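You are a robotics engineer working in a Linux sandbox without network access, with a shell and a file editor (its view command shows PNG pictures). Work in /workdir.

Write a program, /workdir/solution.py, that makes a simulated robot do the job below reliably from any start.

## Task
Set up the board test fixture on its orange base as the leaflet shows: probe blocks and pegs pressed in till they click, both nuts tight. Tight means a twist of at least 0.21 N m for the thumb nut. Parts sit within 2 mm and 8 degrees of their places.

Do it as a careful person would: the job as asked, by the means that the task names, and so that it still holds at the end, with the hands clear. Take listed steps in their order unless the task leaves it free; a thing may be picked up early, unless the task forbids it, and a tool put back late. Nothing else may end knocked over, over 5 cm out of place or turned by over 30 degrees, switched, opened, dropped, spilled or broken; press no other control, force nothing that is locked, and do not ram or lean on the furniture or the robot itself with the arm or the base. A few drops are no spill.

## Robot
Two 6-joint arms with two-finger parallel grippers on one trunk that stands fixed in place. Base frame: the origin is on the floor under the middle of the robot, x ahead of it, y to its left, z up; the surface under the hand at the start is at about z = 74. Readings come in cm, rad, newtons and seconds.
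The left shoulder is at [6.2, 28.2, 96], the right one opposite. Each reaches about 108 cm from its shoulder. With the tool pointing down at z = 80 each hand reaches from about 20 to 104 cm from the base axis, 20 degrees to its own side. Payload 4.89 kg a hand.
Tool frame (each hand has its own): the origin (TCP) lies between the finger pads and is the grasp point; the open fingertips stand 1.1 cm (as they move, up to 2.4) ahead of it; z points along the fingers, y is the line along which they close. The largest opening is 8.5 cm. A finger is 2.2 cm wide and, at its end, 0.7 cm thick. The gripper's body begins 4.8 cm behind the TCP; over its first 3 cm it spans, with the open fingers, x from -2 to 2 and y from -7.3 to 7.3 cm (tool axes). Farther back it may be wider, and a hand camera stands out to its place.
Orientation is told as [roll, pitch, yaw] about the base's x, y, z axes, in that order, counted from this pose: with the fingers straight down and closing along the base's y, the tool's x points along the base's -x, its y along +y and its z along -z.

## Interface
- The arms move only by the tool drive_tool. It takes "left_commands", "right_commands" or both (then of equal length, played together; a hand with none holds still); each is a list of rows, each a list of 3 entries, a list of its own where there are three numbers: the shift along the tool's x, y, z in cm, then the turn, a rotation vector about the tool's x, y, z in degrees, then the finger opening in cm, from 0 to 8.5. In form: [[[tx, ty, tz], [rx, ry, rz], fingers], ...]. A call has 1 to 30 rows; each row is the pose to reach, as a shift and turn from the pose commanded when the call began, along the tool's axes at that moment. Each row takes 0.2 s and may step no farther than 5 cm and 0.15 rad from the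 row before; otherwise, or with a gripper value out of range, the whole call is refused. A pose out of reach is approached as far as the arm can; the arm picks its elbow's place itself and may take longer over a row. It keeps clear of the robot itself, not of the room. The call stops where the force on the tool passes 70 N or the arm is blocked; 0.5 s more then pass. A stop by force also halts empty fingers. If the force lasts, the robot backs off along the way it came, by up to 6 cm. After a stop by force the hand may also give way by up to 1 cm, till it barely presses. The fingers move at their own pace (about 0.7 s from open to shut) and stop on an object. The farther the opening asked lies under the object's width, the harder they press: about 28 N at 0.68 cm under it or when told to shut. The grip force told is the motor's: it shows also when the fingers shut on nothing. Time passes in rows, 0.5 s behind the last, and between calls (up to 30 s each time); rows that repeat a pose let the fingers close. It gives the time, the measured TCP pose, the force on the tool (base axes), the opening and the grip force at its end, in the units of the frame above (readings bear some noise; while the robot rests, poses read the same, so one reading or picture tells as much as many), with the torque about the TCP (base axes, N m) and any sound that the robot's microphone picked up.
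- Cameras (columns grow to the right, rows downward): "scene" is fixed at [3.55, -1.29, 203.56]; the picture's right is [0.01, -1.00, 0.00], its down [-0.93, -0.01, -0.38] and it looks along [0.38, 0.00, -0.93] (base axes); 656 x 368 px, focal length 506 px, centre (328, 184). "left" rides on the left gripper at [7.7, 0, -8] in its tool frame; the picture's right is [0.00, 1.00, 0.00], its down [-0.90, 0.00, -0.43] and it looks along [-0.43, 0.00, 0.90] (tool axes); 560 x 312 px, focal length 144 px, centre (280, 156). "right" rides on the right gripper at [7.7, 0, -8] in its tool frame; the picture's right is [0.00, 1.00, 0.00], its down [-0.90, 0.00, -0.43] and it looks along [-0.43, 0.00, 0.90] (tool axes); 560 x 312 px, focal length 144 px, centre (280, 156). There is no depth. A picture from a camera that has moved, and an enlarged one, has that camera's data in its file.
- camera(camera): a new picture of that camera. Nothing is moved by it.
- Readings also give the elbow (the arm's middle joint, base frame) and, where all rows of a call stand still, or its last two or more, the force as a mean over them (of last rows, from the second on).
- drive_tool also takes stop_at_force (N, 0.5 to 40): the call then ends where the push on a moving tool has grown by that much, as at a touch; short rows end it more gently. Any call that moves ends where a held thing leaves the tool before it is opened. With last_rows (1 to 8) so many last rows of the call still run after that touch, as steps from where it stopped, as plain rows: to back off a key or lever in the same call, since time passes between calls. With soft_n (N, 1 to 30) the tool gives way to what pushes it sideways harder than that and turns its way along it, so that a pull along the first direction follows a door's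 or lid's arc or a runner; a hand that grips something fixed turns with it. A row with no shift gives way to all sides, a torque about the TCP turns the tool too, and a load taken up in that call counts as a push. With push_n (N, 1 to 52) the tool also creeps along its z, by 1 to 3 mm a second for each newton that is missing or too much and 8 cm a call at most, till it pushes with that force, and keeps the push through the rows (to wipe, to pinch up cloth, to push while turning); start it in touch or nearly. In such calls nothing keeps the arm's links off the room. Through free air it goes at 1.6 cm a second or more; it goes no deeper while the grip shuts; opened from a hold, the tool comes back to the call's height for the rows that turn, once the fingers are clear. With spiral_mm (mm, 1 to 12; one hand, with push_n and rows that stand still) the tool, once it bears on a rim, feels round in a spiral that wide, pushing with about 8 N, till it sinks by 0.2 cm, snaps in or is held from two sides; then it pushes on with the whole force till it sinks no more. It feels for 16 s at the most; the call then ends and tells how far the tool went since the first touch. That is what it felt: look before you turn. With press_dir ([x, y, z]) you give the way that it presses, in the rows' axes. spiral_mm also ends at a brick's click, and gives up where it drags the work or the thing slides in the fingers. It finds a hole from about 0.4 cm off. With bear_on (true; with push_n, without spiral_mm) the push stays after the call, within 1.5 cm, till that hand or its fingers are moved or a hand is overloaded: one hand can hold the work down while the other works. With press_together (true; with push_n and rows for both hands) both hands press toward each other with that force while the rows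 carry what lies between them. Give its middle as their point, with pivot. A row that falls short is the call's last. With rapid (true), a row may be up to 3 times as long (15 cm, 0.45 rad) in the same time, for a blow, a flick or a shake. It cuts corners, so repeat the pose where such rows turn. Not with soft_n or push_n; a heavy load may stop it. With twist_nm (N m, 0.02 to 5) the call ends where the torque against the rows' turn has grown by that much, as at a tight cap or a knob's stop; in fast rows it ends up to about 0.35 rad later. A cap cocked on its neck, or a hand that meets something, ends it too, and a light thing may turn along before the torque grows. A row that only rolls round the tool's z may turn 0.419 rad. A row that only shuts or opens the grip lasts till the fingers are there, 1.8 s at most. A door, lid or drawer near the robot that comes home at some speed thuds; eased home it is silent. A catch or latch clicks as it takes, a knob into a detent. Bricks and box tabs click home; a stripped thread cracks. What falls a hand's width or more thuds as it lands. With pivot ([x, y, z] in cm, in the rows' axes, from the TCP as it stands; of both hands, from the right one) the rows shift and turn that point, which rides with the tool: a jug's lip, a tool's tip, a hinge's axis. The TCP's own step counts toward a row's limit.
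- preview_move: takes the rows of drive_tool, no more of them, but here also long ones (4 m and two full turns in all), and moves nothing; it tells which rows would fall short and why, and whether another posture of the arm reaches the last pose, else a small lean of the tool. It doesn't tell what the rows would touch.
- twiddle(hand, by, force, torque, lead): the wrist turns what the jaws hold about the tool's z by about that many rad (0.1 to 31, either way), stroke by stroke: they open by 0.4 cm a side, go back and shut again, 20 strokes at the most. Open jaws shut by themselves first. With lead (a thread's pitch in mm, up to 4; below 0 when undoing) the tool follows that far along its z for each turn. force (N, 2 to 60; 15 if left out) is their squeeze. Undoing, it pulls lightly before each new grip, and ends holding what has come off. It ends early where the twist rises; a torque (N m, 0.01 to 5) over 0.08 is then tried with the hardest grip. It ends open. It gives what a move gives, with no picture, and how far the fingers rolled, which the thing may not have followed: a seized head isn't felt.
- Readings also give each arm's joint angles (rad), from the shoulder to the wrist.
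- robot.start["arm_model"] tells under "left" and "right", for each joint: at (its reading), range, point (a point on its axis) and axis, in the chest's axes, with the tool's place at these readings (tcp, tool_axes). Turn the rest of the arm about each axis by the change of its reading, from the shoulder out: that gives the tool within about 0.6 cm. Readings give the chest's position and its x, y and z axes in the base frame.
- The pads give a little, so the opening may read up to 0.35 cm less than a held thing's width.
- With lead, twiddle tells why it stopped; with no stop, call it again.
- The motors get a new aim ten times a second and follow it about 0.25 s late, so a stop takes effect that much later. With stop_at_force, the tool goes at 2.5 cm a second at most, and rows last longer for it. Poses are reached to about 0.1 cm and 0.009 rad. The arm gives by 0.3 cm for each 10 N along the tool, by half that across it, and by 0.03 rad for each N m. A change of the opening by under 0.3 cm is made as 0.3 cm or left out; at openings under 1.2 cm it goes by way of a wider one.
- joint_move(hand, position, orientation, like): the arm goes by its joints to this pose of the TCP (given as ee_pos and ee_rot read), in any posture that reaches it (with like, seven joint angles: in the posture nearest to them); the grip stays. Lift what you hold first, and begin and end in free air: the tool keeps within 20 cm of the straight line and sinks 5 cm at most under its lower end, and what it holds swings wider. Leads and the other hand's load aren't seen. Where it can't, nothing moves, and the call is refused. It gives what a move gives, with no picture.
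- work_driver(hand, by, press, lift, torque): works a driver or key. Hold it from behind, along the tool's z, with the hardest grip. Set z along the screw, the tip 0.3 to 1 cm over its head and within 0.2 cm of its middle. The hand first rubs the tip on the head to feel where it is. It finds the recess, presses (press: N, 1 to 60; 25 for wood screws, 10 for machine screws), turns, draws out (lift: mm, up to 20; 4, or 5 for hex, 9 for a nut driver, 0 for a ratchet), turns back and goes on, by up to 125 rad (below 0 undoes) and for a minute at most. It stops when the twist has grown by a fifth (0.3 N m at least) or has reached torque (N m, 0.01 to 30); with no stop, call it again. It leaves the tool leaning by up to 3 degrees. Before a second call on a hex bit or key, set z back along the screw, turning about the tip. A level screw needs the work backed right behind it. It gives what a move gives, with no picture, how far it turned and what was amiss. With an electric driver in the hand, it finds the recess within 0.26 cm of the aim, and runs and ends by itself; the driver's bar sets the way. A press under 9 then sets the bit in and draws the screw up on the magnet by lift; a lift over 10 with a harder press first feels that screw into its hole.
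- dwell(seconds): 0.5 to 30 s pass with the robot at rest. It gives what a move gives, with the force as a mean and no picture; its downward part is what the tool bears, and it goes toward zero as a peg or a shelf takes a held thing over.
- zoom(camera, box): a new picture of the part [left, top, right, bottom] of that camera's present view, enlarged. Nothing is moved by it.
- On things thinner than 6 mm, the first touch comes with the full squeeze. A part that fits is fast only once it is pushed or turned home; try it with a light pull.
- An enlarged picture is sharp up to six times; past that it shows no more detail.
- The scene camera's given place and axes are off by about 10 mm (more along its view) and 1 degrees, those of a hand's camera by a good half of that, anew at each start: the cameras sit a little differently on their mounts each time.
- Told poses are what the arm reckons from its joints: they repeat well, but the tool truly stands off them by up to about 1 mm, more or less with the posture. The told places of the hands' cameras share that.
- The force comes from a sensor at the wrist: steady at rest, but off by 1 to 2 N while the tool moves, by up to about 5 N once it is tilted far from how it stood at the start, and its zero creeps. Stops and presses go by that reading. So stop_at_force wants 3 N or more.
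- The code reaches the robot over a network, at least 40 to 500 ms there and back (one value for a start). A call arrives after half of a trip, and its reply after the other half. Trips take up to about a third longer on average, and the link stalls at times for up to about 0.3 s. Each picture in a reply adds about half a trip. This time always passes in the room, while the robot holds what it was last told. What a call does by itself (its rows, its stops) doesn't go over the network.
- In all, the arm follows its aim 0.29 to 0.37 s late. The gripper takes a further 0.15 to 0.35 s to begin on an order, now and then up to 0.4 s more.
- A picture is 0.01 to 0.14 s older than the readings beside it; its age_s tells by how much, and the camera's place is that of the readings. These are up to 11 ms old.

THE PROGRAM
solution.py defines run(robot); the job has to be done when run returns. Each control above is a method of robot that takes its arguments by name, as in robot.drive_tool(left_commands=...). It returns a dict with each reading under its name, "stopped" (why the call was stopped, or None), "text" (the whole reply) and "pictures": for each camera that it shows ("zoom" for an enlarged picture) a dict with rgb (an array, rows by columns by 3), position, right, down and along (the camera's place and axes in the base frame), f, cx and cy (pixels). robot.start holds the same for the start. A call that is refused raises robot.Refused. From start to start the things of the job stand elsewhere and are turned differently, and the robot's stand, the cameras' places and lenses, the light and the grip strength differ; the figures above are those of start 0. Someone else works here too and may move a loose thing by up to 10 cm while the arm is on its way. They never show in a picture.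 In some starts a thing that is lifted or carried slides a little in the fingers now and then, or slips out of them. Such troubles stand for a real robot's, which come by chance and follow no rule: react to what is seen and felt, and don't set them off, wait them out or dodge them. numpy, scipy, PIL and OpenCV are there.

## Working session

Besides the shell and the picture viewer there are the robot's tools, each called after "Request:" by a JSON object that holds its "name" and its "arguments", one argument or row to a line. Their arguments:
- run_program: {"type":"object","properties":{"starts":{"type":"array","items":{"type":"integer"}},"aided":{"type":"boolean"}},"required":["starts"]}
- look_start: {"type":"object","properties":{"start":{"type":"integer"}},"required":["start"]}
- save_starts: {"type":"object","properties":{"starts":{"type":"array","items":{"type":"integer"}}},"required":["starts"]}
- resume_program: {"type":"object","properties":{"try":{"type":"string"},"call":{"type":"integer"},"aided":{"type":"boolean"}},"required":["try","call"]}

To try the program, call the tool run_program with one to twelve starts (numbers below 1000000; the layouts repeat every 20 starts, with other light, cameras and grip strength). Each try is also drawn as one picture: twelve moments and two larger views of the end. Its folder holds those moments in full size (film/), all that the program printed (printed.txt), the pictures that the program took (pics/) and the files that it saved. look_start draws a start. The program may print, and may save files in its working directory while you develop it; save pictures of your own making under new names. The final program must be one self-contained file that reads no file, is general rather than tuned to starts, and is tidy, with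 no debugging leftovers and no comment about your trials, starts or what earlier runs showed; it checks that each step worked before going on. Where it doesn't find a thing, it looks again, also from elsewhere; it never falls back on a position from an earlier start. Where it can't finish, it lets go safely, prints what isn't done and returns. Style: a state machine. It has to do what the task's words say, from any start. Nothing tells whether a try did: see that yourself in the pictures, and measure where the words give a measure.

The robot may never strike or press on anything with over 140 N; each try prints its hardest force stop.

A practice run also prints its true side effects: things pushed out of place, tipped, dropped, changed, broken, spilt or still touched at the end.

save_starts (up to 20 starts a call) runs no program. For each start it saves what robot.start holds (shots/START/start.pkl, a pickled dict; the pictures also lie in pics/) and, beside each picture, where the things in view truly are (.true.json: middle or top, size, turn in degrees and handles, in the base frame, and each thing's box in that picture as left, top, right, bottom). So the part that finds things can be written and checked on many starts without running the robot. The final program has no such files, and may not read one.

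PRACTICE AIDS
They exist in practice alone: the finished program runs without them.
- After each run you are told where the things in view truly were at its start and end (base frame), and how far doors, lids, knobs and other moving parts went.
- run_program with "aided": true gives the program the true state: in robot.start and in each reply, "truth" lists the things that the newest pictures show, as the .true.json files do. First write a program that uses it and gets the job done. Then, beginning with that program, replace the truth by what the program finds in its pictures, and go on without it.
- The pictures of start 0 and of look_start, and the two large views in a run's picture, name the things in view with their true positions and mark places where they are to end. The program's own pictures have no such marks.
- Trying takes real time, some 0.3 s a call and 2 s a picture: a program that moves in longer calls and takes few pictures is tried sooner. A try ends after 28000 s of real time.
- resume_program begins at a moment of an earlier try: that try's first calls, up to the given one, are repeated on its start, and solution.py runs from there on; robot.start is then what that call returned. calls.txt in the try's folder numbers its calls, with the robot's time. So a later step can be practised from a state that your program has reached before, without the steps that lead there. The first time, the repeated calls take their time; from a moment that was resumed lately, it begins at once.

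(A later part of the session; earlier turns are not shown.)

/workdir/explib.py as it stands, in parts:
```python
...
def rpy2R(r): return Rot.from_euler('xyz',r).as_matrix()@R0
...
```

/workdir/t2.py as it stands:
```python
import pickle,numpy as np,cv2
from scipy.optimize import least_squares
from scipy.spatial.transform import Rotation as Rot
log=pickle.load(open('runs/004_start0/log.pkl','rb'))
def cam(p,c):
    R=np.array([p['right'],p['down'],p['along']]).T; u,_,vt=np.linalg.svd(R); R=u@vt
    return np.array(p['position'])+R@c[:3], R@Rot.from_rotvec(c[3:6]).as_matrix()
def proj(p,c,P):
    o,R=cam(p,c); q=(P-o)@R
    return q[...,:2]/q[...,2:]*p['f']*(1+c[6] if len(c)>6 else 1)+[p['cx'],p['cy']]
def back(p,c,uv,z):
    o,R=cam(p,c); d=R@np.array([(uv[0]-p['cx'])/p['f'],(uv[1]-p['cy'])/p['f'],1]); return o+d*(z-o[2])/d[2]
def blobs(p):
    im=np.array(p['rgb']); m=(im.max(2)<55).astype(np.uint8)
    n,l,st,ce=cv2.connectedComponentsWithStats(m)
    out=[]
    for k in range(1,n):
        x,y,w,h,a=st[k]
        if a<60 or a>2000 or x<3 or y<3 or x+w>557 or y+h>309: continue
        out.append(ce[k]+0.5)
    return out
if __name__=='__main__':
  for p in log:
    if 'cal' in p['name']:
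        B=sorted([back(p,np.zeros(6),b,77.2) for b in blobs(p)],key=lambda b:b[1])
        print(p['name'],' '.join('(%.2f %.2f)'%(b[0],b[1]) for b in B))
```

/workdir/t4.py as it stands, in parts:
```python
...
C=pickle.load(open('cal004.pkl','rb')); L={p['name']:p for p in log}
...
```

View /workdir/v/a.png

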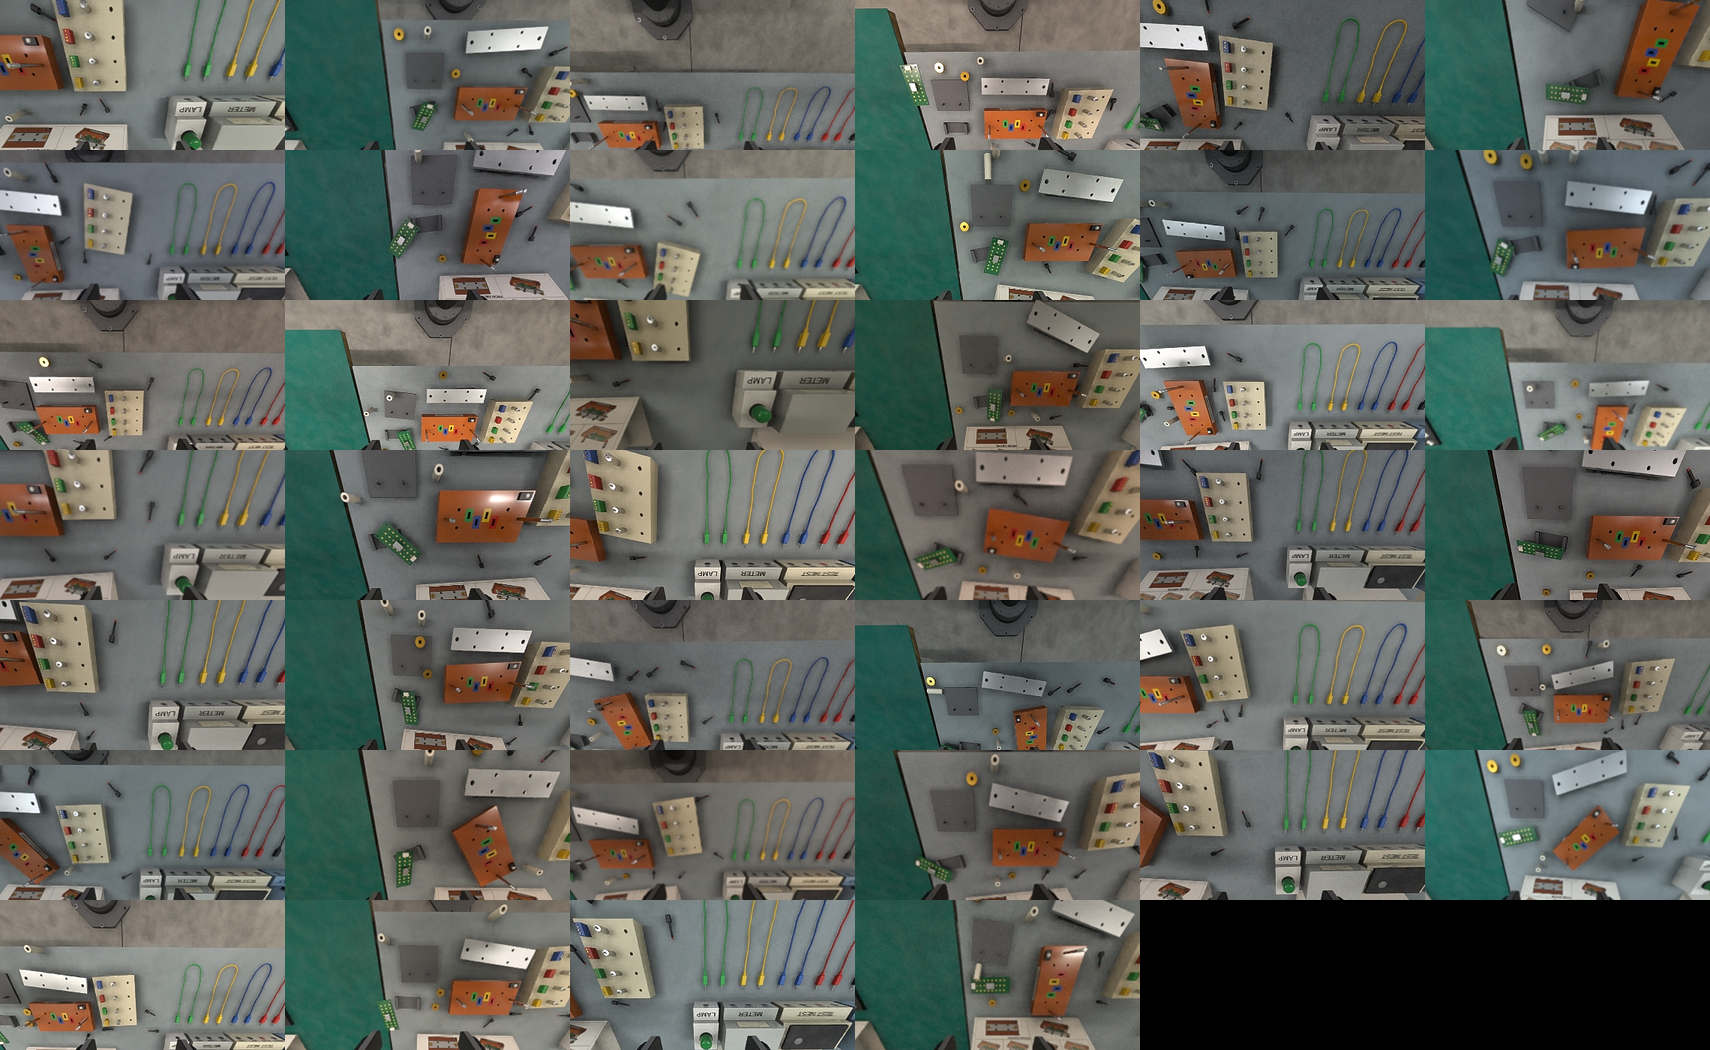

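View /workdir/v/b.png

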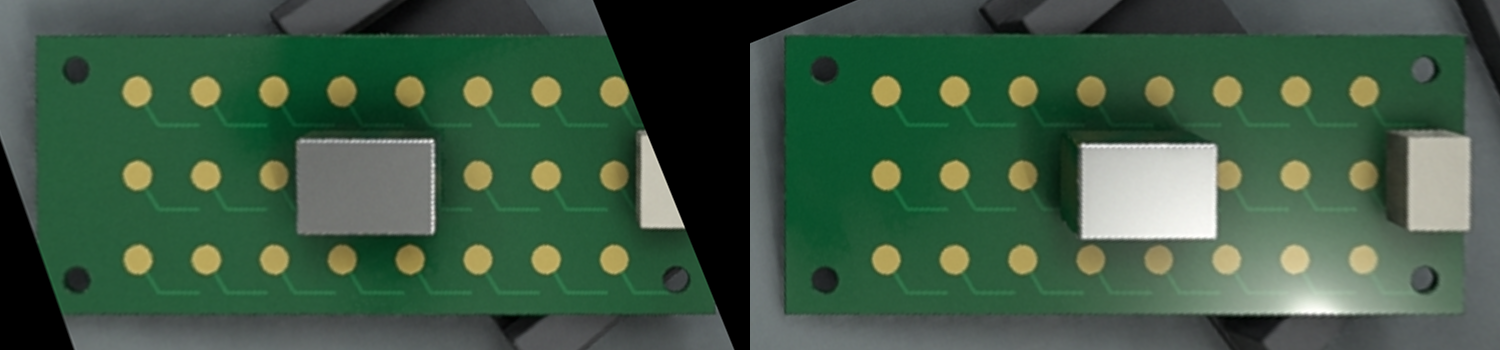

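```bash
cd /workdir
cat > t7.py << 'EOF'
from t4 import *
from explib import rpy2R
def tl(n,u,axis):
    p=L[n]; o,R=cam(p,C['left']); d=R@np.array([(u[0]%560-p['cx'])/p['f'],(u[1]%312-p['cy'])/p['f'],1])
    Rt=rpy2R(p['right_rot']); o=(o-p['right_pos'])@Rt; d=d@Rt
    return o+d*(axis[1]-o[axis[0]])/d[axis[0]]
print('cam box',[tl('arm0',u,(1,0))[[0,2]] for u in[(268,360),(295,372),(287,395),(261,384)]])
print('back box',[tl('grip0',u,(1,0))[[0,2]] for u in[(1258,222),(1262,250),(1328,248),(1331,205)]])
print('body',[tl('grip0',u,(1,0))[[0,2]] for u in[(1265,79),(1265,219),(1293,120),(1483,150)]],'link',[tl('grip0',u,(1,6))[[0,2]] for u in[(1380,128),(1380,184)]])
for n,U in(('grip1',[(912,378),(912,365),(899,353),(843,351),(824,316),(712,330),(722,323),(815,432),(820,490)]),('grip2',[(375,734),(375,722),(362,710),(308,708),(291,677),(182,641)]),('grip3',[(938,753),(938,741),(925,729),(872,727),(856,697),(752,646)]),('grip4',[(1500,772),(1500,761),(1487,750),(1434,747),(1419,718),(1324,654)])):
    print(n,[tl(n,u,(0,0))[[1,2]] for u in U])
print('wrist',[tl('arm0',u,(1,0))[[0,2]] for u in[(75,450),(190,425),(190,497),(120,497),(232,503)]])
EOF
python3 t7.py | sed 's/array//g'
```

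```text
cam box [([  9.76, -10.72]), ([ 8.76, -8.22]), ([ 6.65, -9.41]), ([  7.62, -11.86])]
back box [([ -3.91, -12.24]), ([ -5.54, -12.32]), ([-5.56, -8.47]), ([-3.05, -7.91])]
body [([  3.69, -10.43]), ([ -3.75, -11.82]), ([ 1.61, -9.3 ]), ([-0.12,  1.38])] link [([ 1.32, -4.07]), ([-1.36, -4.4 ])]
grip1 [([4.36, 1.05]), ([5.02, 1.1 ]), ([5.61, 0.41]), ([ 5.69, -2.69]), ([ 7.36, -3.52]), ([ 6.65, -9.49]), ([ 6.98, -8.92]), ([ 1.6 , -4.74]), ([-1.56, -4.85])]
grip2 [([2.06, 2.24]), ([2.7 , 2.27]), ([3.33, 1.55]), ([ 3.45, -1.53]), ([ 5.01, -2.32]), ([ 6.71, -7.93])]
grip3 [([1.03, 2.35]), ([1.68, 2.39]), ([2.33, 1.66]), ([ 2.46, -1.4 ]), ([ 4.01, -2.15]), ([ 6.48, -7.45])]
grip4 [([-0.02,  2.42]), ([0.59, 2.45]), ([1.2 , 1.71]), ([ 1.4 , -1.39]), ([ 2.93, -2.09]), ([ 6.11, -6.88])]
wrist [([  1.43, -31.56]), ([  3.77, -19.83]), ([ -3.6 , -21.92]), ([ -3.39, -29.04]), ([ -4.41, -17.61])]
```

```bash
mkdir -p /workdir/src; cd /workdir/src; cat > 00_head.py << 'EOF'
"""Sets up the board test fixture in the order of its leaflet.

Lengths are in cm, angles in rad, and poses are 4 x 4 matrices in the robot's base frame.
A part's own z points up when the part stands as it does in the finished fixture.
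"""
import itertools
import math

import cv2
import numpy as np
from scipy.optimize import least_squares
from scipy.spatial.transform import Rotation

# ---------------------------------------------------------------- geometry

UP = np.array([0.0, 0.0, 1.0])
FINGERS_DOWN = np.diag([-1.0, 1.0, -1.0])
PI = math.pi
rad = math.radians
norm = np.linalg.norm


def unit(v):
    v = np.asarray(v, float)
    return v / np.maximum(norm(v, axis=-1, keepdims=True), 1e-12)


def wrap(angle):
    return (angle + PI) % (2 * PI) - PI


def turn(vector):
    return cv2.Rodrigues(np.asarray(vector, float))[0]


def turn_vector(R):
    return Rotation.from_matrix(R).as_rotvec()


def turn_z(angle):
    c, s = math.cos(angle), math.sin(angle)
    return np.array([[c, -s, 0.0], [s, c, 0.0], [0.0, 0.0, 1.0]])


def turn_onto(a, b):
    """The shortest turn that takes direction a to direction b."""
    a, b = unit(a), unit(b)
    axis = np.cross(a, b)
    return turn(unit(axis) * math.atan2(norm(axis), a @ b))


def angle_between(a, b):
    return math.acos(float(np.clip(unit(a) @ unit(b), -1, 1)))


def pose(p=(0, 0, 0), R=None):
    T = np.eye(4)
    T[:3, 3] = p
    if R is not None:
        T[:3, :3] = R
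    return T


def flat(x, y, z, yaw=0.0):
    return pose((x, y, z), turn_z(yaw))


def inverse(T):
    R = T[:3, :3].T
    return pose(-R @ T[:3, 3], R)


def carry(T, points):
    return np.asarray(points, float) @ T[:3, :3].T + T[:3, 3]


def shifted(T, shift):
    return pose(T[:3, 3] + shift, T[:3, :3])


def yaw_of(T):
    return math.atan2(T[1, 0], T[0, 0])


def tilt_of(T):
    return angle_between(T[:3, 2], UP)


def heading(angle):
    return np.array([math.cos(angle), math.sin(angle), 0.0])


def gap(A, B):
    return float(norm(A[:3, 3] - B[:3, 3]))


def hand_turn(yaw, lean=(0.0, 0.0)):
    """Tool axes for fingers down, turned by yaw and then leant about a level rotation vector."""
    return turn((lean[0], lean[1], 0.0)) @ turn_z(yaw) @ FINGERS_DOWN


def yaw_and_lean(R):
    lean = turn_onto(-UP, R[:, 2])
    return yaw_of(lean.T @ R @ FINGERS_DOWN), turn_vector(lean)[:2]


class Solid:
    """A box, or a cylinder along its z, given by its middle and half sizes."""

    def __init__(self, T, half, is_round=False):
        self.T, self.half, self.is_round = T, np.array(half, float), is_round
        self.reach = float(norm(self.half))

    def moved(self, T):
        return Solid(T @ self.T, self.half, self.is_round)

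    def distance(self, points):
        q = (points - self.T[:3, 3]) @ self.T[:3, :3]
        if self.is_round:
            d = np.stack([np.hypot(q[..., 0], q[..., 1]) - self.half[0], np.abs(q[..., 2]) - self.half[2]], -1)
        else:
            d = np.abs(q) - self.half
        return norm(np.maximum(d, 0), axis=-1) + np.minimum(d.max(-1), 0)

    def hides(self, points, eye, shrink=0.03):
        """Which points lie behind this solid as seen from the eye."""
        R, half = self.T[:3, :3], self.half - shrink
        o = (eye - self.T[:3, 3]) @ R
        d = (points - eye) @ R
        d = np.where(np.abs(d) < 1e-9, 1e-9, d)
        a, b = (-half - o) / d, (half - o) / d
        enter, leave = np.minimum(a, b).max(1), np.maximum(a, b).min(1)
        if self.is_round:
            aa, bb = (d[:, :2] ** 2).sum(1), d[:, :2] @ o[:2]
            root = bb ** 2 - aa * (o[:2] @ o[:2] - half[0] ** 2)
            span = np.sqrt(np.maximum(root, 0))
            enter, leave = np.maximum(enter, (-bb - span) / aa), np.minimum(leave, (-bb + span) / aa)
        return (enter < leave) & (enter < 1) & (leave > 0)


def box(x, y, half_x, half_y, z0, z1):
    return Solid(pose((x, y, (z0 + z1) / 2)), (half_x, half_y, (z1 - z0) / 2))


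def rod(x, y, radius, z0, z1):
    return Solid(pose((x, y, (z0 + z1) / 2)), (radius, radius, (z1 - z0) / 2), True)


def moved(solids, T):
    return [s.moved(T) for s in solids]


def clearance(balls, solids, limit=5.0):
    """The least distance from balls (rows of x, y, z, radius) to solids, at most the limit."""
    centres, radii = balls[:, :3], balls[:, 3]
    low, high = (centres - radii[:, None]).min(0), (centres + radii[:, None]).max(0)
    least = limit
    for solid in solids:
        middle = solid.T[:3, 3]
        if norm(middle - np.clip(middle, low, high)) - solid.reach < least:
            least = min(least, float((solid.distance(centres) - radii).min()))
    return least


def carry_balls(T, balls):
    return np.c_[carry(T, balls[:, :3]), balls[:, 3]]

EOF
cat > 10_parts.py << 'EOF'

# ---------------------------------------------------------------- the parts' shapes

def ring(x, y, radius, z, count=20):
    a = np.arange(count) * 2 * PI / count
    return np.c_[x + radius * np.cos(a), y + radius * np.sin(a), 0 * a + z, -np.sin(a), np.cos(a), 0 * a]


def line(a, b, step=0.3):
    a, b = np.array(a, float), np.array(b, float)
    count = max(3, round(norm(b - a) / step))
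    s = (np.arange(count)[:, None] + 1) / (count + 1)
    return np.c_[a + s * (b - a), np.tile(unit(b - a), (count, 1))]


def frame(x, y, half_x, half_y, z, step=0.3):
    corners = [(x + i * half_x, y + j * half_y, z) for i, j in ((1, 1), (-1, 1), (-1, -1), (1, -1))]
    return np.vstack([line(corners[k - 1], corners[k], step) for k in range(4)])


class Shape:
    """Solids for clearance and hiding; edges (point and tangent) and round flanks for fitting."""

    def __init__(self, solids, edges, flanks=(), is_round=False):
        self.solids, self.edges, self.flanks, self.is_round = solids, np.vstack(edges), flanks, is_round

    def outline(self, eye):
        """The edges that show to an eye given in the shape's own frame."""
        edges = [self.edges]
        away, bearing = math.hypot(eye[0], eye[1]), math.atan2(eye[1], eye[0])
        for radius, z0, z1 in self.flanks:
            if away > 2 * radius:
                for side in (-1, 1):
                    x, y, _ = radius * heading(bearing + side * math.acos(radius / away))
                    edges.append(line((x, y, z0), (x, y, z1), 0.2)[:, :] * [1, 1, 1, side, side, side])
        edges = np.vstack(edges)
        for solid in self.solids:
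            edges = edges[~solid.hides(edges[:, :3], eye)]
        return edges


def corners(x, y):
    return [(i * x, j * y) for i in (-1, 1) for j in (-1, 1)]


TABLE_Z = 74.0
BASE_HEIGHT, TRAY_HEIGHT, PLATE_HEIGHT, BRIDGE_REST = 3.2, 3.9, 0.8, 2.8
SLOTS = {"red": (-3.3, 0.8), "yellow": (-1.1, -0.8), "blue": (1.1, 0.8), "green": (3.3, -0.8)}
POST_HOLES = corners(6.0, 2.1)
STUDS = [(-9.2, 0.0), (9.2, 0.0)]
PEG_HOLES = corners(4.0, 1.6)
PADS = [((i - 3.5) * 1.36, j * 1.68) for i in range(8) for j in (-1, 0, 1) if j or abs(i - 3.5) > 1]
TRAY_ROWS = [(i - 1.5) * 4.6 for i in range(4)]
TRAY_PITCH = 4.5
STUD_TOP, POST_HEIGHT, SLEEVE_LENGTH, BRIDGE_THICK, BOARD_THICK, NUT_THICK = 8.0, 2.4, 5.2, 1.0, 0.2, 1.4

# Origins: the middle of the top face for the base, tray, plate, board, bridge, sleeve, nut and peg;
# the middle of the shoulder that they stand on for the block and post.
BASE = Shape([box(0, 0, 11, 6, -BASE_HEIGHT, 0), box(-8.6, -4.8, 1.5, 0.9, 0, 1.8)]
             + [rod(x, y, 0.4, 0, STUD_TOP) for x, y in STUDS],
             [frame(0, 0, 11, 6, 0, 0.8)] + [frame(x, y, 0.9, 1.5, 0, 0.45) for x, y in SLOTS.values()]
             + [ring(x, y, 0.39, 0, 10) for x, y in POST_HOLES])
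TRAY = Shape([box(0, 0, 9.25, 6.75, -TRAY_HEIGHT, 0)],
             [frame(0, 0, 9.25, 6.75, 0, 0.6)] + [ring(x, TRAY_PITCH, 0.36, 0, 10) for x in TRAY_ROWS])
PLATE = Shape([box(0, 0, 5.5, 6, -PLATE_HEIGHT, 0)] + [rod(2.6, y, 0.3, 0, 1.8) for y in (-3, 3)],
              [frame(0, 0, 5.5, 6, 0, 0.6)])
BLOCK = Shape([box(0, 0, 0.65, 1.2, 0, 1.8), box(0, 0, 0.3, 0.7, -0.9, 0), box(0, 0, 0.1, 0.9, 1.8, 2.4)],
              [frame(0, 0, 0.64, 1.19, 1.8, 0.15)]
              + [line((x, y, 0), (x, y, 1.8), 0.25) for x, y in corners(0.64, 1.19)])
POST = Shape([rod(0, 0, 0.65, 0, POST_HEIGHT), rod(0, 0, 0.3, -1.1, 0), rod(0, 0, 0.2, POST_HEIGHT, 3.3)],
             [ring(0, 0, 0.63, POST_HEIGHT, 32)], [(0.65, 0, POST_HEIGHT)], True)
BOARD = Shape([box(0, 0, 6.8, 2.8, -BOARD_THICK, 0), box(0, 0, 1.3, 0.9, 0, 1.3), box(5.9, 0, 0.6, 0.9, 0, 0.7)],
              [frame(0, 0, 6.8, 2.8, 0, 0.6)] + [ring(x, y, 0.28, 0, 8) for x, y in PADS]
              + [ring(x, y, 0.26, 0, 8) for x, y in POST_HOLES])
SLEEVE = Shape([rod(0, 0, 0.9, -SLEEVE_LENGTH, 0)],
               [ring(0, 0, 0.9, z, 28) for z in (0, -SLEEVE_LENGTH)]
               + [ring(0, 0, 0.44, z, 16) for z in (0, -SLEEVE_LENGTH)], [(0.9, -SLEEVE_LENGTH, 0)], True)
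BRIDGE = Shape([box(0, 0, 10.6, 2.6, -BRIDGE_THICK, 0)],
               [frame(0, 0, 10.6, 2.58, 0, 0.6)] + [ring(x, y, 0.47, 0, 16) for x, y in STUDS]
               + [ring(x, y, 0.34, 0, 12) for x, y in PEG_HOLES])
NUT = Shape([rod(0, 0, 1.4, -NUT_THICK, 0)], [ring(0, 0, 1.39, 0, 40), ring(0, 0, 0.45, 0, 20)],
            [(1.39, -NUT_THICK, 0)], True)
PEG = Shape([rod(0, 0, 0.7, -1.4, 0), rod(0, 0, 0.28, -5.0, -1.4)],
            [ring(0, 0, 0.68, 0, 20), ring(0, 0, 0.68, -1.4, 20), ring(0, 0, 0.26, -5.0, 12),
             ring(0, 0, 0.27, -4.65, 12)], [(0.7, -1.4, 0), (0.28, -4.6, -1.4)], True)


def fingertip(width):
    """How far the fingertips stand ahead of the TCP at this opening."""
    return math.sqrt(32.66 - (width / 2 - 0.55) ** 2) - 3.29


def hand_solids(width):
    """The fingers and palm in the tool frame, for telling what they hide."""
    tip, y = fingertip(width), width / 2
    solids = [box(0, 0, 2.2, 7.4, -12, -4.7)]
    for side in (-1, 1):
        solids += [box(0, side * (y + 0.35), 1.2, 0.42, tip - 3.8, tip + 0.08),
                   box(0, side * (y + 1.0), 1.2, 0.45, tip - 3.8, tip - 0.55),
                   box(0, side * (y + 2.0), 2.0, 2.1, -5.0, tip - 3.5)]
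    return solids


def hand_balls(width):
    """The whole hand with its camera as balls in the tool frame, for clearance."""
    tip, y = fingertip(width), width / 2
    half = [(x, y + dy, tip, 0.0) for x in (-1.1, -0.55, 0, 0.55, 1.1) for dy in (0, 0.65)]
    half += [(x, y + 0.33, tip - dz, 0.35) for x in (-0.8, 0, 0.8) for dz in (0.35, 0.9, 1.5, 2.1, 2.8, 3.5)]
    half += [(x, y + 0.95, tip - dz, 0.42) for x in (-0.7, 0, 0.7) for dz in (1.1, 1.7, 2.3, 2.9, 3.5)]
    for s in np.linspace(0, 1, 5):
        half += [(x, (y + 2.1) * (1 - s) + 5.9 * s, (tip - 5.0) * (1 - s) + (tip - 9.6) * s, 1.05)
                 for x in (-0.6, 0.6)]
        half += [(x, (y + 0.75) * (1 - s) + 1.4 * s, (tip - 4.5) * (1 - s) - 7.5 * s, 0.85) for x in (-1.2, 0, 1.2)]
    half += [(0, 1.2, -6.9, 2.2), (0, 3.0, -9.0, 2.0), (-4.0, 0.7, -9.2, 1.8), (-4.0, 0.7, -11.0, 1.8)]
    half += [(x, 0.7, z, 1.15) for x, z in ((8.3, -9.1), (7.4, -9.7), (8.9, -10.5), (7.9, -11.0))]
    half = np.array(half)
    body = [(0, 0, z, 4.0) for z in (-11.5, -14.5, -17.5, -21.0)] + [(5.5, 0, -11.0, 1.2)]
    return np.vstack([half, half * [1, -1, 1, 1], body])

EOF
cat > 20_vision.py << 'EOF'

# ---------------------------------------------------------------- pictures and fitting

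def sample(image, uv):
    """Bilinear values of an image at pixel places of any array shape."""
    flat_uv = np.clip(uv.reshape(-1, 2) - 0.5, -9999, 9999).astype(np.float32)
    count = len(flat_uv)
    grid = np.zeros((count // 1024 + 1, 1024, 2), np.float32)
    grid.reshape(-1, 2)[:count] = flat_uv
    values = cv2.remap(image, grid, None, cv2.INTER_LINEAR, borderMode=cv2.BORDER_CONSTANT)
    return values.reshape((-1,) + image.shape[2:])[:count].reshape(uv.shape[:-1] + image.shape[2:])


class Lens:
    """What is learnt about one camera: how it truly sits on its mount, and its colour cast."""

    def __init__(self):
        self.offset = np.eye(4)
        self.gains = np.ones(3, np.float32)


class View:
    """One picture with its camera's place; screens are the fingers that stand in it."""

    def __init__(self, picture, lens, screens=()):
        self.rgb, self.lens, self.screens = np.asarray(picture["rgb"]), lens, list(screens)
        u, _, vt = np.linalg.svd(np.array([picture["right"], picture["down"], picture["along"]], float).T)
        self.told = pose(picture["position"], u @ vt)
        self.f, self.centre = float(picture["f"]), np.array([picture["cx"], picture["cy"]], float)
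        self.size = np.array(self.rgb.shape[1::-1])
        self.tensors, self.smooth = {}, None

    @property
    def T(self):
        return self.told @ self.lens.offset

    @property
    def eye(self):
        return self.T[:3, 3]

    def image(self):
        """The picture without its colour cast, scaled so that the bench is about 1."""
        if self.smooth is None:
            self.smooth = cv2.GaussianBlur(self.rgb.astype(np.float32), (0, 0), 0.7) / 120
        return self.smooth * self.lens.gains

    def project(self, points, T=None):
        T = self.T if T is None else T
        q = (points - T[:3, 3]) @ T[:3, :3]
        return q[..., :2] / np.maximum(q[..., 2:], 1e-3) * self.f + self.centre

    def ray(self, uv):
        uv = (np.asarray(uv, float) - self.centre) / self.f
        return np.concatenate([uv, np.ones(uv.shape[:-1] + (1,))], -1) @ self.T[:3, :3].T

    def on_level(self, uv, z):
        d = self.ray(uv)
        return self.eye + d * ((z - self.eye[2]) / d[..., 2:])

    def scale(self, point):
        """Pixels for one cm at a point."""
        T = self.T
        return self.f / max((point - T[:3, 3]) @ T[:3, 2], 1.0)

    def shows(self, points, solids=(), margin=2):
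        points = np.atleast_2d(points)
        uv, eye = self.project(points), self.eye
        seen = ((uv > margin) & (uv < self.size - margin)).all(-1)
        for solid in itertools.chain(self.screens, solids):
            if seen.any():
                seen &= ~solid.hides(points, eye)
        return seen

    def colours(self, points):
        return sample(self.image(), self.project(points))

    def outline(self, shape, T, solids=()):
        """World points and tangents of the shape's edges that show in this picture."""
        edges = shape.outline(carry(inverse(T), self.eye))
        points, tangents = carry(T, edges[:, :3]), edges[:, 3:] @ T[:3, :3].T
        seen = self.shows(points, solids, 4) if len(points) else np.zeros(0, bool)
        return points[seen], tangents[seen]

    def normals(self, points, tangents):
        uv = self.project(points)
        t = unit(self.project(points + 0.01 * tangents) - uv)
        return uv, np.stack([t[..., 1], -t[..., 0]], -1)

    def edge_strength(self, uv, n, blur):
        """From 0 to 1: how well an edge with these normals shows at these pixels."""
        blur = max(1, round(blur * 2)) / 2
        if blur not in self.tensors:
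            image = cv2.GaussianBlur(np.sqrt(self.image() + 0.02), (0, 0), blur)
            gain = math.hypot(blur, 1.2) * 2.5 / 8
            gx, gy = (cv2.Sobel(image, cv2.CV_32F, k, 1 - k) * gain for k in (1, 0))
            self.tensors[blur] = np.stack([(gx * gx).mean(2), (gx * gy).mean(2), (gy * gy).mean(2)], -1)
        t = sample(self.tensors[blur], uv)
        across = t[..., 0] * n[..., 0] ** 2 + 2 * t[..., 1] * n[..., 0] * n[..., 1] + t[..., 2] * n[..., 1] ** 2
        step = np.sqrt(np.maximum(across - 2 * (t[..., 0] + t[..., 2] - across), 0))
        return step / (step + 0.08)

    def find_edges(self, points, tangents, reach):
        """For each model point the picture's edge within reach (pixels): place, normal, weight."""
        uv, n = self.normals(points, tangents)
        s = np.arange(-reach - 1.5, reach + 1.6, 0.5)
        along = np.stack([-n[:, 1], n[:, 0]], -1)
        grid = uv[:, None] + s[None, :, None] * n[:, None]
        image = self.image()
        profile = sum(sample(image, grid + k * along[:, None]) for k in (-1.5, 0, 1.5)) / 3
        step, s = norm(profile[:, 4:] - profile[:, :-4], axis=2), s[2:-2]
        peak = (step[:, 1:-1] >= step[:, :-2]) & (step[:, 1:-1] > step[:, 2:])
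        worth = np.where(peak, np.sqrt(step[:, 1:-1]) * (1 - 0.5 * (s[1:-1] / (reach + 1)) ** 2), 0)
        k, rows = worth.argmax(1) + 1, np.arange(len(uv))
        a, b, c = step[rows, k - 1], step[rows, k], step[rows, k + 1]
        offset = s[k] + 0.25 * np.clip((a - c) / np.minimum(a - 2 * b + c, -1e-6), -1, 1)
        inside = ((grid[:, [0, -1]] > 1) & (grid[:, [0, -1]] < self.size - 1)).all((1, 2))
        weight = np.clip((b - 0.04) / 0.15, 0, 1) * (worth.max(1) > 0) * inside
        return uv + offset[:, None] * n, n, weight


def snap(view, shape, T, radius, solids=(), normal=UP):
    """The pose, slid by up to radius in the plane with this normal, where the edges show best."""
    points, tangents = view.outline(shape, T, solids)
    if len(points) < 8:
        return T
    keep = slice(None, None, len(points) // 120 + 1)
    uv, n = view.normals(points[keep], tangents[keep])
    middle = points.mean(0)
    reach = radius * view.scale(middle)
    step = max(1.0, reach / 16)
    s = np.arange(-round(reach / step), round(reach / step) + 1) * step
    shifts = np.stack(np.meshgrid(s, s), -1).reshape(-1, 2)
    score = view.edge_strength(uv + shifts[:, None], n, 0.6 * step + 0.4).mean(1)
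    ray = view.ray(view.project(middle) + shifts[np.argmax(score - 0.02 * norm(shifts, axis=1) / reach)])
    return shifted(T, view.eye + ray * ((middle - view.eye) @ normal) / (ray @ normal) - middle)


ANY_WAY = (3, 3, 3, 0.5, 0.5, 0.5)
ON_LEVEL = (3, 3, 0, 0, 0, 0.5)


def fit(views, shape, T, freedom, solids=(), reaches=(0.25, 0.12, 0.06, 0.04), axes=np.eye(3)):
    """Fits a pose to the pictures' edges; gives it with the share of the edges that agree.

    Freedom tells how far the pose may be off along and about the axes; 0 fixes that way.
    """
    freedom, total, share = np.array(freedom, float), np.zeros(6), 0.0
    free = freedom > 0
    for reach in reaches:
        found = []
        for view in views:
            points, tangents = view.outline(shape, T, solids)
            if len(points) >= 6:
                pixels = max(2.0, reach * view.scale(points.mean(0)))
                found.append((view, carry(inverse(T), points), pixels) + view.find_edges(points, tangents, pixels))
        if not found:
            return T, 0.0
        for _ in range(4):
            rows, misses, weights, agree = [], [], [], []
            for view, own, pixels, uv, n, weight in found:
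                C, points = view.T, carry(T, own)
                q = (points - C[:3, 3]) @ C[:3, :3]
                miss = ((q[:, :2] / q[:, 2:] * view.f + view.centre - uv) * n).sum(1)
                g = (np.c_[n, -(n * q[:, :2]).sum(1) / q[:, 2]] * view.f / q[:, 2:]) @ C[:3, :3].T
                rows.append(np.c_[g @ axes, np.cross(points - T[:3, 3], g) @ axes])
                misses.append(miss)
                weights.append(weight / (1 + (miss / (0.3 * pixels)) ** 2) ** 2 * min(1.0, 30 / len(miss)))
                agree.append((weight > 0.1) & (np.abs(miss) < max(1.0, 0.03 * view.f / q[:, 2].mean())))
            J, miss, w = np.vstack(rows)[:, free], np.concatenate(misses), np.concatenate(weights)
            prior = 1 / freedom[free] ** 2
            step = np.zeros(6)
            step[free] = -np.linalg.solve(J.T @ (J * w[:, None]) + np.diag(prior), J.T @ (w * miss) + prior * total[free])
            total += step
            T = pose(T[:3, 3] + axes @ step[:3], turn(axes @ step[3:]) @ T[:3, :3])
            share = float(np.concatenate(agree).mean())
    return T, share


def calibrate(views, base):
    """Finds how a hand camera sits on its mount from its views of the base; gives the base's pose."""
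    lens, found = views[0].lens, []
    for view in views:
        T, _ = fit([view], BASE, snap(view, BASE, base, 1.8), (3, 3, 1, 0.03, 0.03, 0.1), reaches=(0.35, 0.2))
        T, share = fit([view], BASE, T, ANY_WAY)
        points, tangents = view.outline(BASE, T)
        if share > 0.55 and len(points) > 100:
            found.append((view, carry(inverse(T), points)) + view.find_edges(points, tangents, 2.0))
    if len(found) < 4:
        return None

    def unpack(x):
        return pose(x[:3], turn(x[3:6])), flat(*x[6:])

    def misses(x):
        offset, T = unpack(x)
        return np.concatenate([((view.project(carry(T, own), view.told @ offset) - uv) * n).sum(1) * weight
                               for view, own, uv, n, weight in found])

    best = least_squares(misses, np.r_[np.zeros(6), base[:3, 3], yaw_of(base)], loss="soft_l1", f_scale=0.5)
    if np.median(np.abs(best.fun)) > 1.0:
        return None
    lens.offset, base = unpack(best.x)
    return base

EOF
cat > 40_arm.py << 'EOF'

# ---------------------------------------------------------------- the arms

class Trouble(Exception):
    """A step did not go as meant."""


def read_pose(reply, side):
    return pose(reply[side + "_ee_pos"], Rotation.from_euler("xyz", reply[side + "_ee_rot"]).as_matrix() @ FINGERS_DOWN)


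class Arm:
    """One arm with its hand and camera."""

    def __init__(self, robot, side):
        start = robot.start
        self.robot, self.side, self.lens = robot, side, Lens()
        self.inward = 1 if side == "right" else -1
        model = start["arm_model"][side]
        points = np.array(model["point"], float)
        self.root = points[0] + start["chest position"]
        self.ranges = np.array(model["range"], float)[[0, 1, 3, 4, 5, 6]]
        axis, tool_z = np.array(model["axis"][1]), np.array(model["tool_axes"][2])
        in_plane = points - np.outer(points @ axis, axis)
        self.upper, self.fore = norm(in_plane[3] - in_plane[1]), norm(in_plane[4] - in_plane[3])
        self.aside = abs((points[5] - points[0]) @ axis)
        self.ahead = abs((points[6] - points[5]) @ model["axis"][5])
        self.length = (np.array(model["tcp"]) - points[5]) @ tool_z
        self.note(start)
        self.aim, self.opening = self.T, min(self.width, 8.5)
        first = View(start["pictures"][side], self.lens)
        self.mount, self.wide = inverse(self.T) @ first.told, first

    def note(self, reply):
        side = self.side
        self.reply, self.T = reply, read_pose(reply, side)
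        self.width, self.squeeze = reply[side + "_width"], reply[side + "_grasp_force"]
        self.force = np.array(reply.get(side + "_mean force", reply[side + "_wrist_force"]), float)

    # kinematics

    def posture(self, T):
        """The pan angle, the least room to a joint limit, and the wrist as balls; None out of reach."""
        z, s = T[:3, 2], self.inward
        wrist = T[:3, 3] - self.length * z
        d = wrist - self.root
        away = math.hypot(d[0], d[1])
        if away < self.aside + 8:
            return None
        pan = math.atan2(d[1], d[0]) - s * math.asin(self.aside / away)
        e, n = heading(pan), heading(pan + PI / 2)
        ze, zn = z @ e, z @ n
        if abs(zn) > 0.93:
            return None
        link = unit(-z[2] * e + ze * UP)
        knee = wrist - self.ahead * link
        a, h = (knee - self.root) @ e, knee[2] - self.root[2]
        cosine = (a * a + h * h - self.upper ** 2 - self.fore ** 2) / (2 * self.upper * self.fore)
        if abs(cosine) > 0.97:
            return None
        elbow = math.acos(cosine)
        lift = math.atan2(a, h) - math.atan2(self.fore * math.sin(elbow), self.upper + self.fore * cosine)
        bend = lift + elbow + math.atan2(link[2], link @ e)
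        roll = math.atan2(link @ T[:3, 1], -link @ T[:3, 0])
        angles = np.array([pan, lift, elbow, bend, math.acos(zn), roll])
        room = min((angles - self.ranges[:, 0]).min(), (self.ranges[:, 1] - angles).min())
        outer = knee - s * self.aside * n
        joint = self.root + self.upper * (math.sin(lift) * e + math.cos(lift) * UP)
        balls = [np.r_[c, 5.2] for c in (wrist, wrist - 2 * z, (wrist + knee) / 2, knee, knee - 2 * link,
                                         (knee + outer) / 2, outer, outer - 2 * s * n)]
        balls += [np.r_[outer + k * (joint - outer), 4.5] for k in (0.2, 0.4, 0.6)]
        return pan, room, np.array(balls), roll

    def unwound(self, T):
        """The pose's yaw, counted on as the last joint counts it, and its lean."""
        yaw, lean = yaw_and_lean(T[:3, :3])
        posture = self.posture(T)
        near = 0.0 if posture is None else posture[0] + posture[3]
        return near + wrap(yaw - near), lean

    def between(self, A, B, speed=1.0):
        """Poses from A to B, one for each row, that never wind the last joint past its end."""
        (yaw0, lean0), (yaw1, lean1) = self.unwound(A), self.unwound(B)
        leaning = norm(lean1 - lean0)
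        roll_only = gap(A, B) < 0.01 and leaning < 0.002
        count = max(1, math.ceil(max(gap(A, B) / 4.6, (abs(yaw1 - yaw0) + leaning) / (0.4 if roll_only else 0.14))
                                 / speed))
        return [pose(A[:3, 3] + s * (B[:3, 3] - A[:3, 3]), hand_turn(yaw0 + s * (yaw1 - yaw0), lean0 + s * (lean1 - lean0)))
                for s in np.arange(1, count + 1) / count]

    def path(self, goals, speed=1.0):
        poses = [self.aim]
        for goal in goals:
            poses += self.between(poses[-1], goal, speed)
        return poses[1:]

    # motion

    def rows(self, poses, openings):
        steps = [inverse(self.aim) @ T for T in poses]
        return [[step[:3, 3].tolist(), np.degrees(turn_vector(step[:3, :3])).tolist(), float(np.clip(opening, 0, 8.5))]
                for step, opening in zip(steps, openings)]

    def drive(self, poses, opening=None, **options):
        """Runs through the poses; gives why the arm was stopped, or None."""
        opening = self.opening if opening is None else opening
        for k in range(0, len(poses), 30):
            some = poses[k:k + 30]
            reply = self.robot.drive_tool(**{self.side + "_commands": self.rows(some, [opening] * len(some))}, **options)
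            self.note(reply)
            self.opening, self.aim = opening, some[-1]
            if reply["stopped"] or options.keys() & {"push_n", "soft_n"}:
                self.aim = self.T
            if reply["stopped"]:
                return reply["stopped"]
        return None

    def go(self, *goals, opening=None, speed=1.0):
        """Moves through free air."""
        stopped = self.drive(self.path(goals, speed), opening)
        if stopped:
            raise Trouble(f"the {self.side} arm was stopped: {stopped}")
        if gap(self.T, goals[-1]) > 1.0:
            self.aim = self.T
            raise Trouble(f"the {self.side} arm fell short of its aim")

    def grip(self, opening):
        return self.drive([self.aim], opening)

    # seeing

    def camera_at(self, T):
        return T @ self.mount @ self.lens.offset

    def viewpoint(self, point, R, distance, above=0.2):
        """The tool pose with these axes from which the camera sees the point just above its middle."""
        C = R @ self.mount[:3, :3]
        return pose(point - distance * (C @ unit((0, -above, 1))) - R @ self.mount[:3, 3], R)

    def look(self, points=None):
        """A picture, enlarged as far as these points allow."""
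        size = self.wide.size
        zoom = 1.0
        if points is not None:
            uv = self.wide.project(np.atleast_2d(points), self.camera_at(self.T))
            low, high = np.clip(uv.min(0), 0, size), np.clip(uv.max(0), 0, size)
            zoom = min(6.0, (size / np.maximum(high - low, 1)).min())
        if zoom < 1.1:
            picture = self.robot.camera(camera=self.side)["pictures"][self.side]
        else:
            span = np.ceil(size / zoom)
            corner = np.clip(np.round((low + high - span) / 2), 0, size - span)
            window = [int(v) for v in np.r_[corner, corner + span]]
            picture = self.robot.zoom(camera=self.side, box=window)["pictures"]["zoom"]
        view = View(picture, self.lens)
        view.tool = view.told @ inverse(self.mount)
        view.screens = moved(hand_solids(self.width), view.tool)
        return view


def around(point, radius):
    """Six points that span a ball."""
    return np.asarray(point, float) + radius * np.vstack([np.eye(3), -np.eye(3)])

EOF
cat > 30_find.py << 'EOF'

# ---------------------------------------------------------------- finding the parts

HUES = {"red": (358, 12), "orange": (21, 11), "yellow": (47, 13), "green": (135, 32), "blue": (220, 25)}


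def likeness(rgb, colour):
    """From 0 to 1: how much the values look like a named colour."""
    hsv = cv2.cvtColor(np.maximum(rgb, 1e-4).astype(np.float32).reshape(1, -1, 3), cv2.COLOR_RGB2HSV).reshape(rgb.shape)
    middle, spread = HUES[colour]
    off = np.abs((hsv[..., 0] - middle + 180) % 360 - 180) / spread
    return np.clip(1.5 - off, 0, 1) * np.clip((hsv[..., 1] - 0.2) / 0.2, 0, 1) * np.clip(hsv[..., 2] / 0.15 - 1, 0, 1)


def blobs(mask, least=1):
    """Middles and areas of a mask's patches."""
    _, _, stats, middles = cv2.connectedComponentsWithStats(mask.astype(np.uint8))
    keep = stats[1:, 4] >= least
    return middles[1:][keep] + 0.5, stats[1:, 4][keep]


def colour_spots(view, colour, z, low, high):
    """Places at height z of the patches of a colour whose area lies between low and high (cm2)."""
    middles, areas = blobs(likeness(view.image(), colour) > 0.5, 3)
    spots = []
    for uv, area in zip(middles, areas):
        if view.ray(uv)[2] < -0.3:
            p, px, py = view.on_level(uv + np.array([[0, 0], [1, 0], [0, 1]]), z)
            if low < area * norm(np.cross(px - p, py - p)) < high:
                spots.append(p)
    return spots


def find_base(view, table):
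    """The base's pose from its coloured slot marks, or None."""
    z = table + BASE_HEIGHT
    spots = {colour: colour_spots(view, colour, z, 1.5, 9) for colour in ("green", "blue", "yellow")}
    marks = {colour: [(x + i, y + j, 0) for i, j in corners(0.62, 1.15)] for colour, (x, y) in SLOTS.items()}
    marks["orange"] = [(x, y, 0) for x in (-6, -3, 0, 3, 6, 9.5) for y in (-4.5, 4.5)]
    best, best_score = None, 0.6
    for one, other in itertools.combinations(spots, 2):
        own = np.subtract(SLOTS[other], SLOTS[one])
        for a, b in itertools.product(spots[one], spots[other]):
            if abs(norm(b - a) / norm(own) - 1) < 0.2:
                yaw = math.atan2(b[1] - a[1], b[0] - a[0]) - math.atan2(own[1], own[0])
                T = pose((a + b) / 2 - turn_z(yaw) @ np.r_[np.add(SLOTS[one], SLOTS[other]) / 2, 0], turn_z(yaw))
                score = np.mean([likeness(view.colours(carry(T, p)), colour).mean() for colour, p in marks.items()])
                if score > best_score:
                    best, best_score = T, score
    if best is None:
        return None
    return fit([view], BASE, best, (3, 3, 1, 0, 0, 0.5), reaches=(0.6, 0.4, 0.25, 0.15))[0]

EOF
cd ..; cat > build.py << 'EOF'
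import sys,glob
files=sorted(glob.glob('src/[0-8]*.py'))+sys.argv[1:]
open('solution.py','w').write('\n'.join(open(f).read().strip('\n')+'\n\n' for f in files).rstrip('\n')+'\n')
open('lib.py','w').write('\n'.join(open(f).read() for f in sorted(glob.glob('src/[0-8]*.py'))))
EOF
python3 build.py; cat > t8.py << 'EOF'
from lib import *
import pickle,json
np.set_printoptions(precision=3,suppress=True,linewidth=150)
class R: pass
for s in range(20):
    r=R(); r.start=pickle.load(open(f'shots/{s}/start.pkl','rb'))
    t=json.load(open(f'shots/{s}/pics/000_scene.true.json'))['things'][0]
    out=[]
    for h in('left','right','scene'):
        T=find_base(View(r.start['pictures'][h],Lens()),74)
        out.append(None if T is None else np.round(np.r_[T[:2,3]-t['centre'][:2],np.degrees(wrap(yaw_of(T)-rad(t['yaw'])))],1))
    print(s,*out)
for h in('left','right'):
    a=Arm(r,h); print(a.upper,a.fore,a.aside,a.ahead,a.length,a.mount[:3,3],a.posture(a.T)[:2],r.start[h+'_joint angles'])
    print([np.round(a.unwound(pose(a.T[:3,3],hand_turn(y,(0.3,0.2))))[0],2) for y in(-3,-2,0,2,3)],[np.round(a.posture(pose(a.T[:3,3],hand_turn(y)))[3],2) for y in(-3,-2,0,2,3)])
EOF
python3 t8.py
```

```text
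0 [-0.3 -0.4  0.2] None None
1 None None None
2 [-0.5 -0.2  0.3] [ 0.2 -0.   1. ] [-0.2 -0.2 -0. ]
3 None [-0.1  0.8  0.2] None
4 None [0.6 0.3 0.1] None
5 None None [1.5 2.2 0.9]
6 None None [-0.3 -1.7 -0.6]
7 [-0.2 -0.5 -0.5] None None
8 None None [ 1.3 -0.5  0.4]
9 None [-0.9  0.8  0.1] None
10 None None [-1.  -0.4  0.5]
11 [-0.8 -0.7 -0.5] [-0.5 -0.3 -0.3] None
12 [ 0.5 -0.2 -0.1] None None
13 None None [ 1.8  0.9 -0.4]
14 None None None
15 None None None
16 None None None
17 [-0.  -0.5  1.3] None None
18 None None [ 0.3 -0.7 -1. ]
19 [-0.7 -0.2  0.2] None None
42.495842963203685 39.20688312965989 13.401446000000002 10.001932000000002 24.202736 [ 7.66  0.03 -8.08] (0.23935912694392694, np.float64(1.3368549090986503)) [-0.239, 0.305, 0.0, 1.525, 1.829, 1.571, -0.241]
[np.float64(3.28), np.float64(4.28), np.float64(-0.0), np.float64(-4.28), np.float64(-3.28)] [np.float64(-3.04), np.float64(2.24), np.float64(0.24), np.float64(-1.76), np.float64(-2.76)]
42.49683338046857 39.20088391496909 13.400232 9.997406000000003 24.2058 [ 7.62 -0.02 -8.1 ] (0.026881015151035526, np.float64(1.381507335852166)) [0.028, 0.318, 0.0, 1.415, 1.733, 1.571, 0.028]
[np.float64(3.28), np.float64(4.28), np.float64(-0.0), np.float64(-4.28), np.float64(-3.28)] [np.float64(3.03), np.float64(2.03), np.float64(0.03), np.float64(-1.97), np.float64(-2.97)]
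```

```bash
cd /workdir; sed -i 's/near = 0.0 if posture is None else posture\[0\] + posture\[3\]/near = 0.0 if posture is None else posture[0] - posture[3]/' src/40_arm.py
cat >> src/40_arm.py << 'EOF'

def go_together(goals):
    """Moves both arms through free air at once; goals maps each arm to its pose."""
    paths = {arm: arm.path([goal]) for arm, goal in goals.items()}
    count = max(len(path) for path in paths.values())
    for k in range(0, count, 30):
        some = {arm: (path + [path[-1]] * (count - len(path)))[k:k + 30] for arm, path in paths.items()}
        robot = next(iter(goals)).robot
        reply = robot.drive_tool(**{arm.side + "_commands": arm.rows(poses, [arm.opening] * len(poses))
                                    for arm, poses in some.items()})
        for arm, poses in some.items():
            arm.note(reply)
            arm.aim = arm.T if reply["stopped"] or gap(arm.T, poses[-1]) > 1.0 else poses[-1]
        if reply["stopped"]:
            raise Trouble(f"the arms were stopped: {reply['stopped']}")

EOF
cat > e2.py << 'EOF'
import pickle
LOG=[]
def keep(name,v,arm):
    LOG.append(dict(name=name,side=arm.side,rgb=v.rgb,told=v.told,f=v.f,centre=v.centre,tool=v.tool,width=arm.width))
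    return v
def run(robot):
    L,R=Arm(robot,'left'),Arm(robot,'right')
    down=hand_turn(0)
    go_together({L:pose((54,22,103),down),R:pose((54,-22,103),down)})
    base=None
    for arm in (L,R):
        v=keep('first',arm.look(),arm)
        for p in colour_spots(v,'orange',TABLE_Z+BASE_HEIGHT,120,450):
            z=keep('firstzoom',arm.look(around(p,11)),arm)
            T=find_base(z,TABLE_Z)
            print(arm.side,p.round(1),None if T is None else T[:3,3].round(2))
            if T is not None: base=T
    bx,by=base[:2,3]
    for arm,other in ((L,R),(R,L)):
        park=pose((50,by+other.inward*-38,103),down)
        views=[]
        for k,(yaw,lean) in enumerate([(0,(0,0.3)),(1.3,(0.2,0)),(0.6,(0,-0.25)),(-0.6,(0.3,0)),(-1.3,(-0.25,0)),(0,(0,0))]):
            T=arm.viewpoint(base[:3,3],hand_turn(yaw*arm.inward,(lean[0]*arm.inward,lean[1])),25)
            print(T[:3,3].round(1),arm.posture(T) is not None)
            if arm.posture(T) is None: continue
            if k==0: go_together({arm:T,other:park})
            else: arm.go(T)
            views.append(keep('cal',arm.look(carry(base,[(x,y,0) for x,y in corners(11.5,6.5)])),arm))
        b=calibrate(views,base)
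        print('CAL',arm.side,arm.mount[:3,3].round(2),arm.lens.offset[:3,3].round(3),turn_vector(arm.lens.offset[:3,:3]).round(4),None if b is None else (b[:3,3].round(3),np.degrees(yaw_of(b)).round(2)))
        if b is not None: base=b
    for dx,dy in ((-22,-10),(-9,-10),(4,-10),(4,10),(-9,10),(-22,10)):
        goals={}
        for arm in (L,R):
            T=pose((bx+dx+7.7,by+dy-21*arm.inward,99),down)
            while arm.posture(T) is None: T=shifted(T,(-1,0,0))
            goals[arm]=T
        go_together(goals)
        for arm in (L,R):
            keep('survey',arm.look(carry(arm.camera_at(arm.T),[(-0.95,-0.8,1),(0.95,0.25,1)])),arm)
            if dx>-10: keep('wide',arm.look(),arm)
    pickle.dump((LOG,{a.side:a.lens.offset for a in (L,R)},base),open('log.pkl','wb'))
EOF
python3 build.py e2.py
```

```text
(no output)
```

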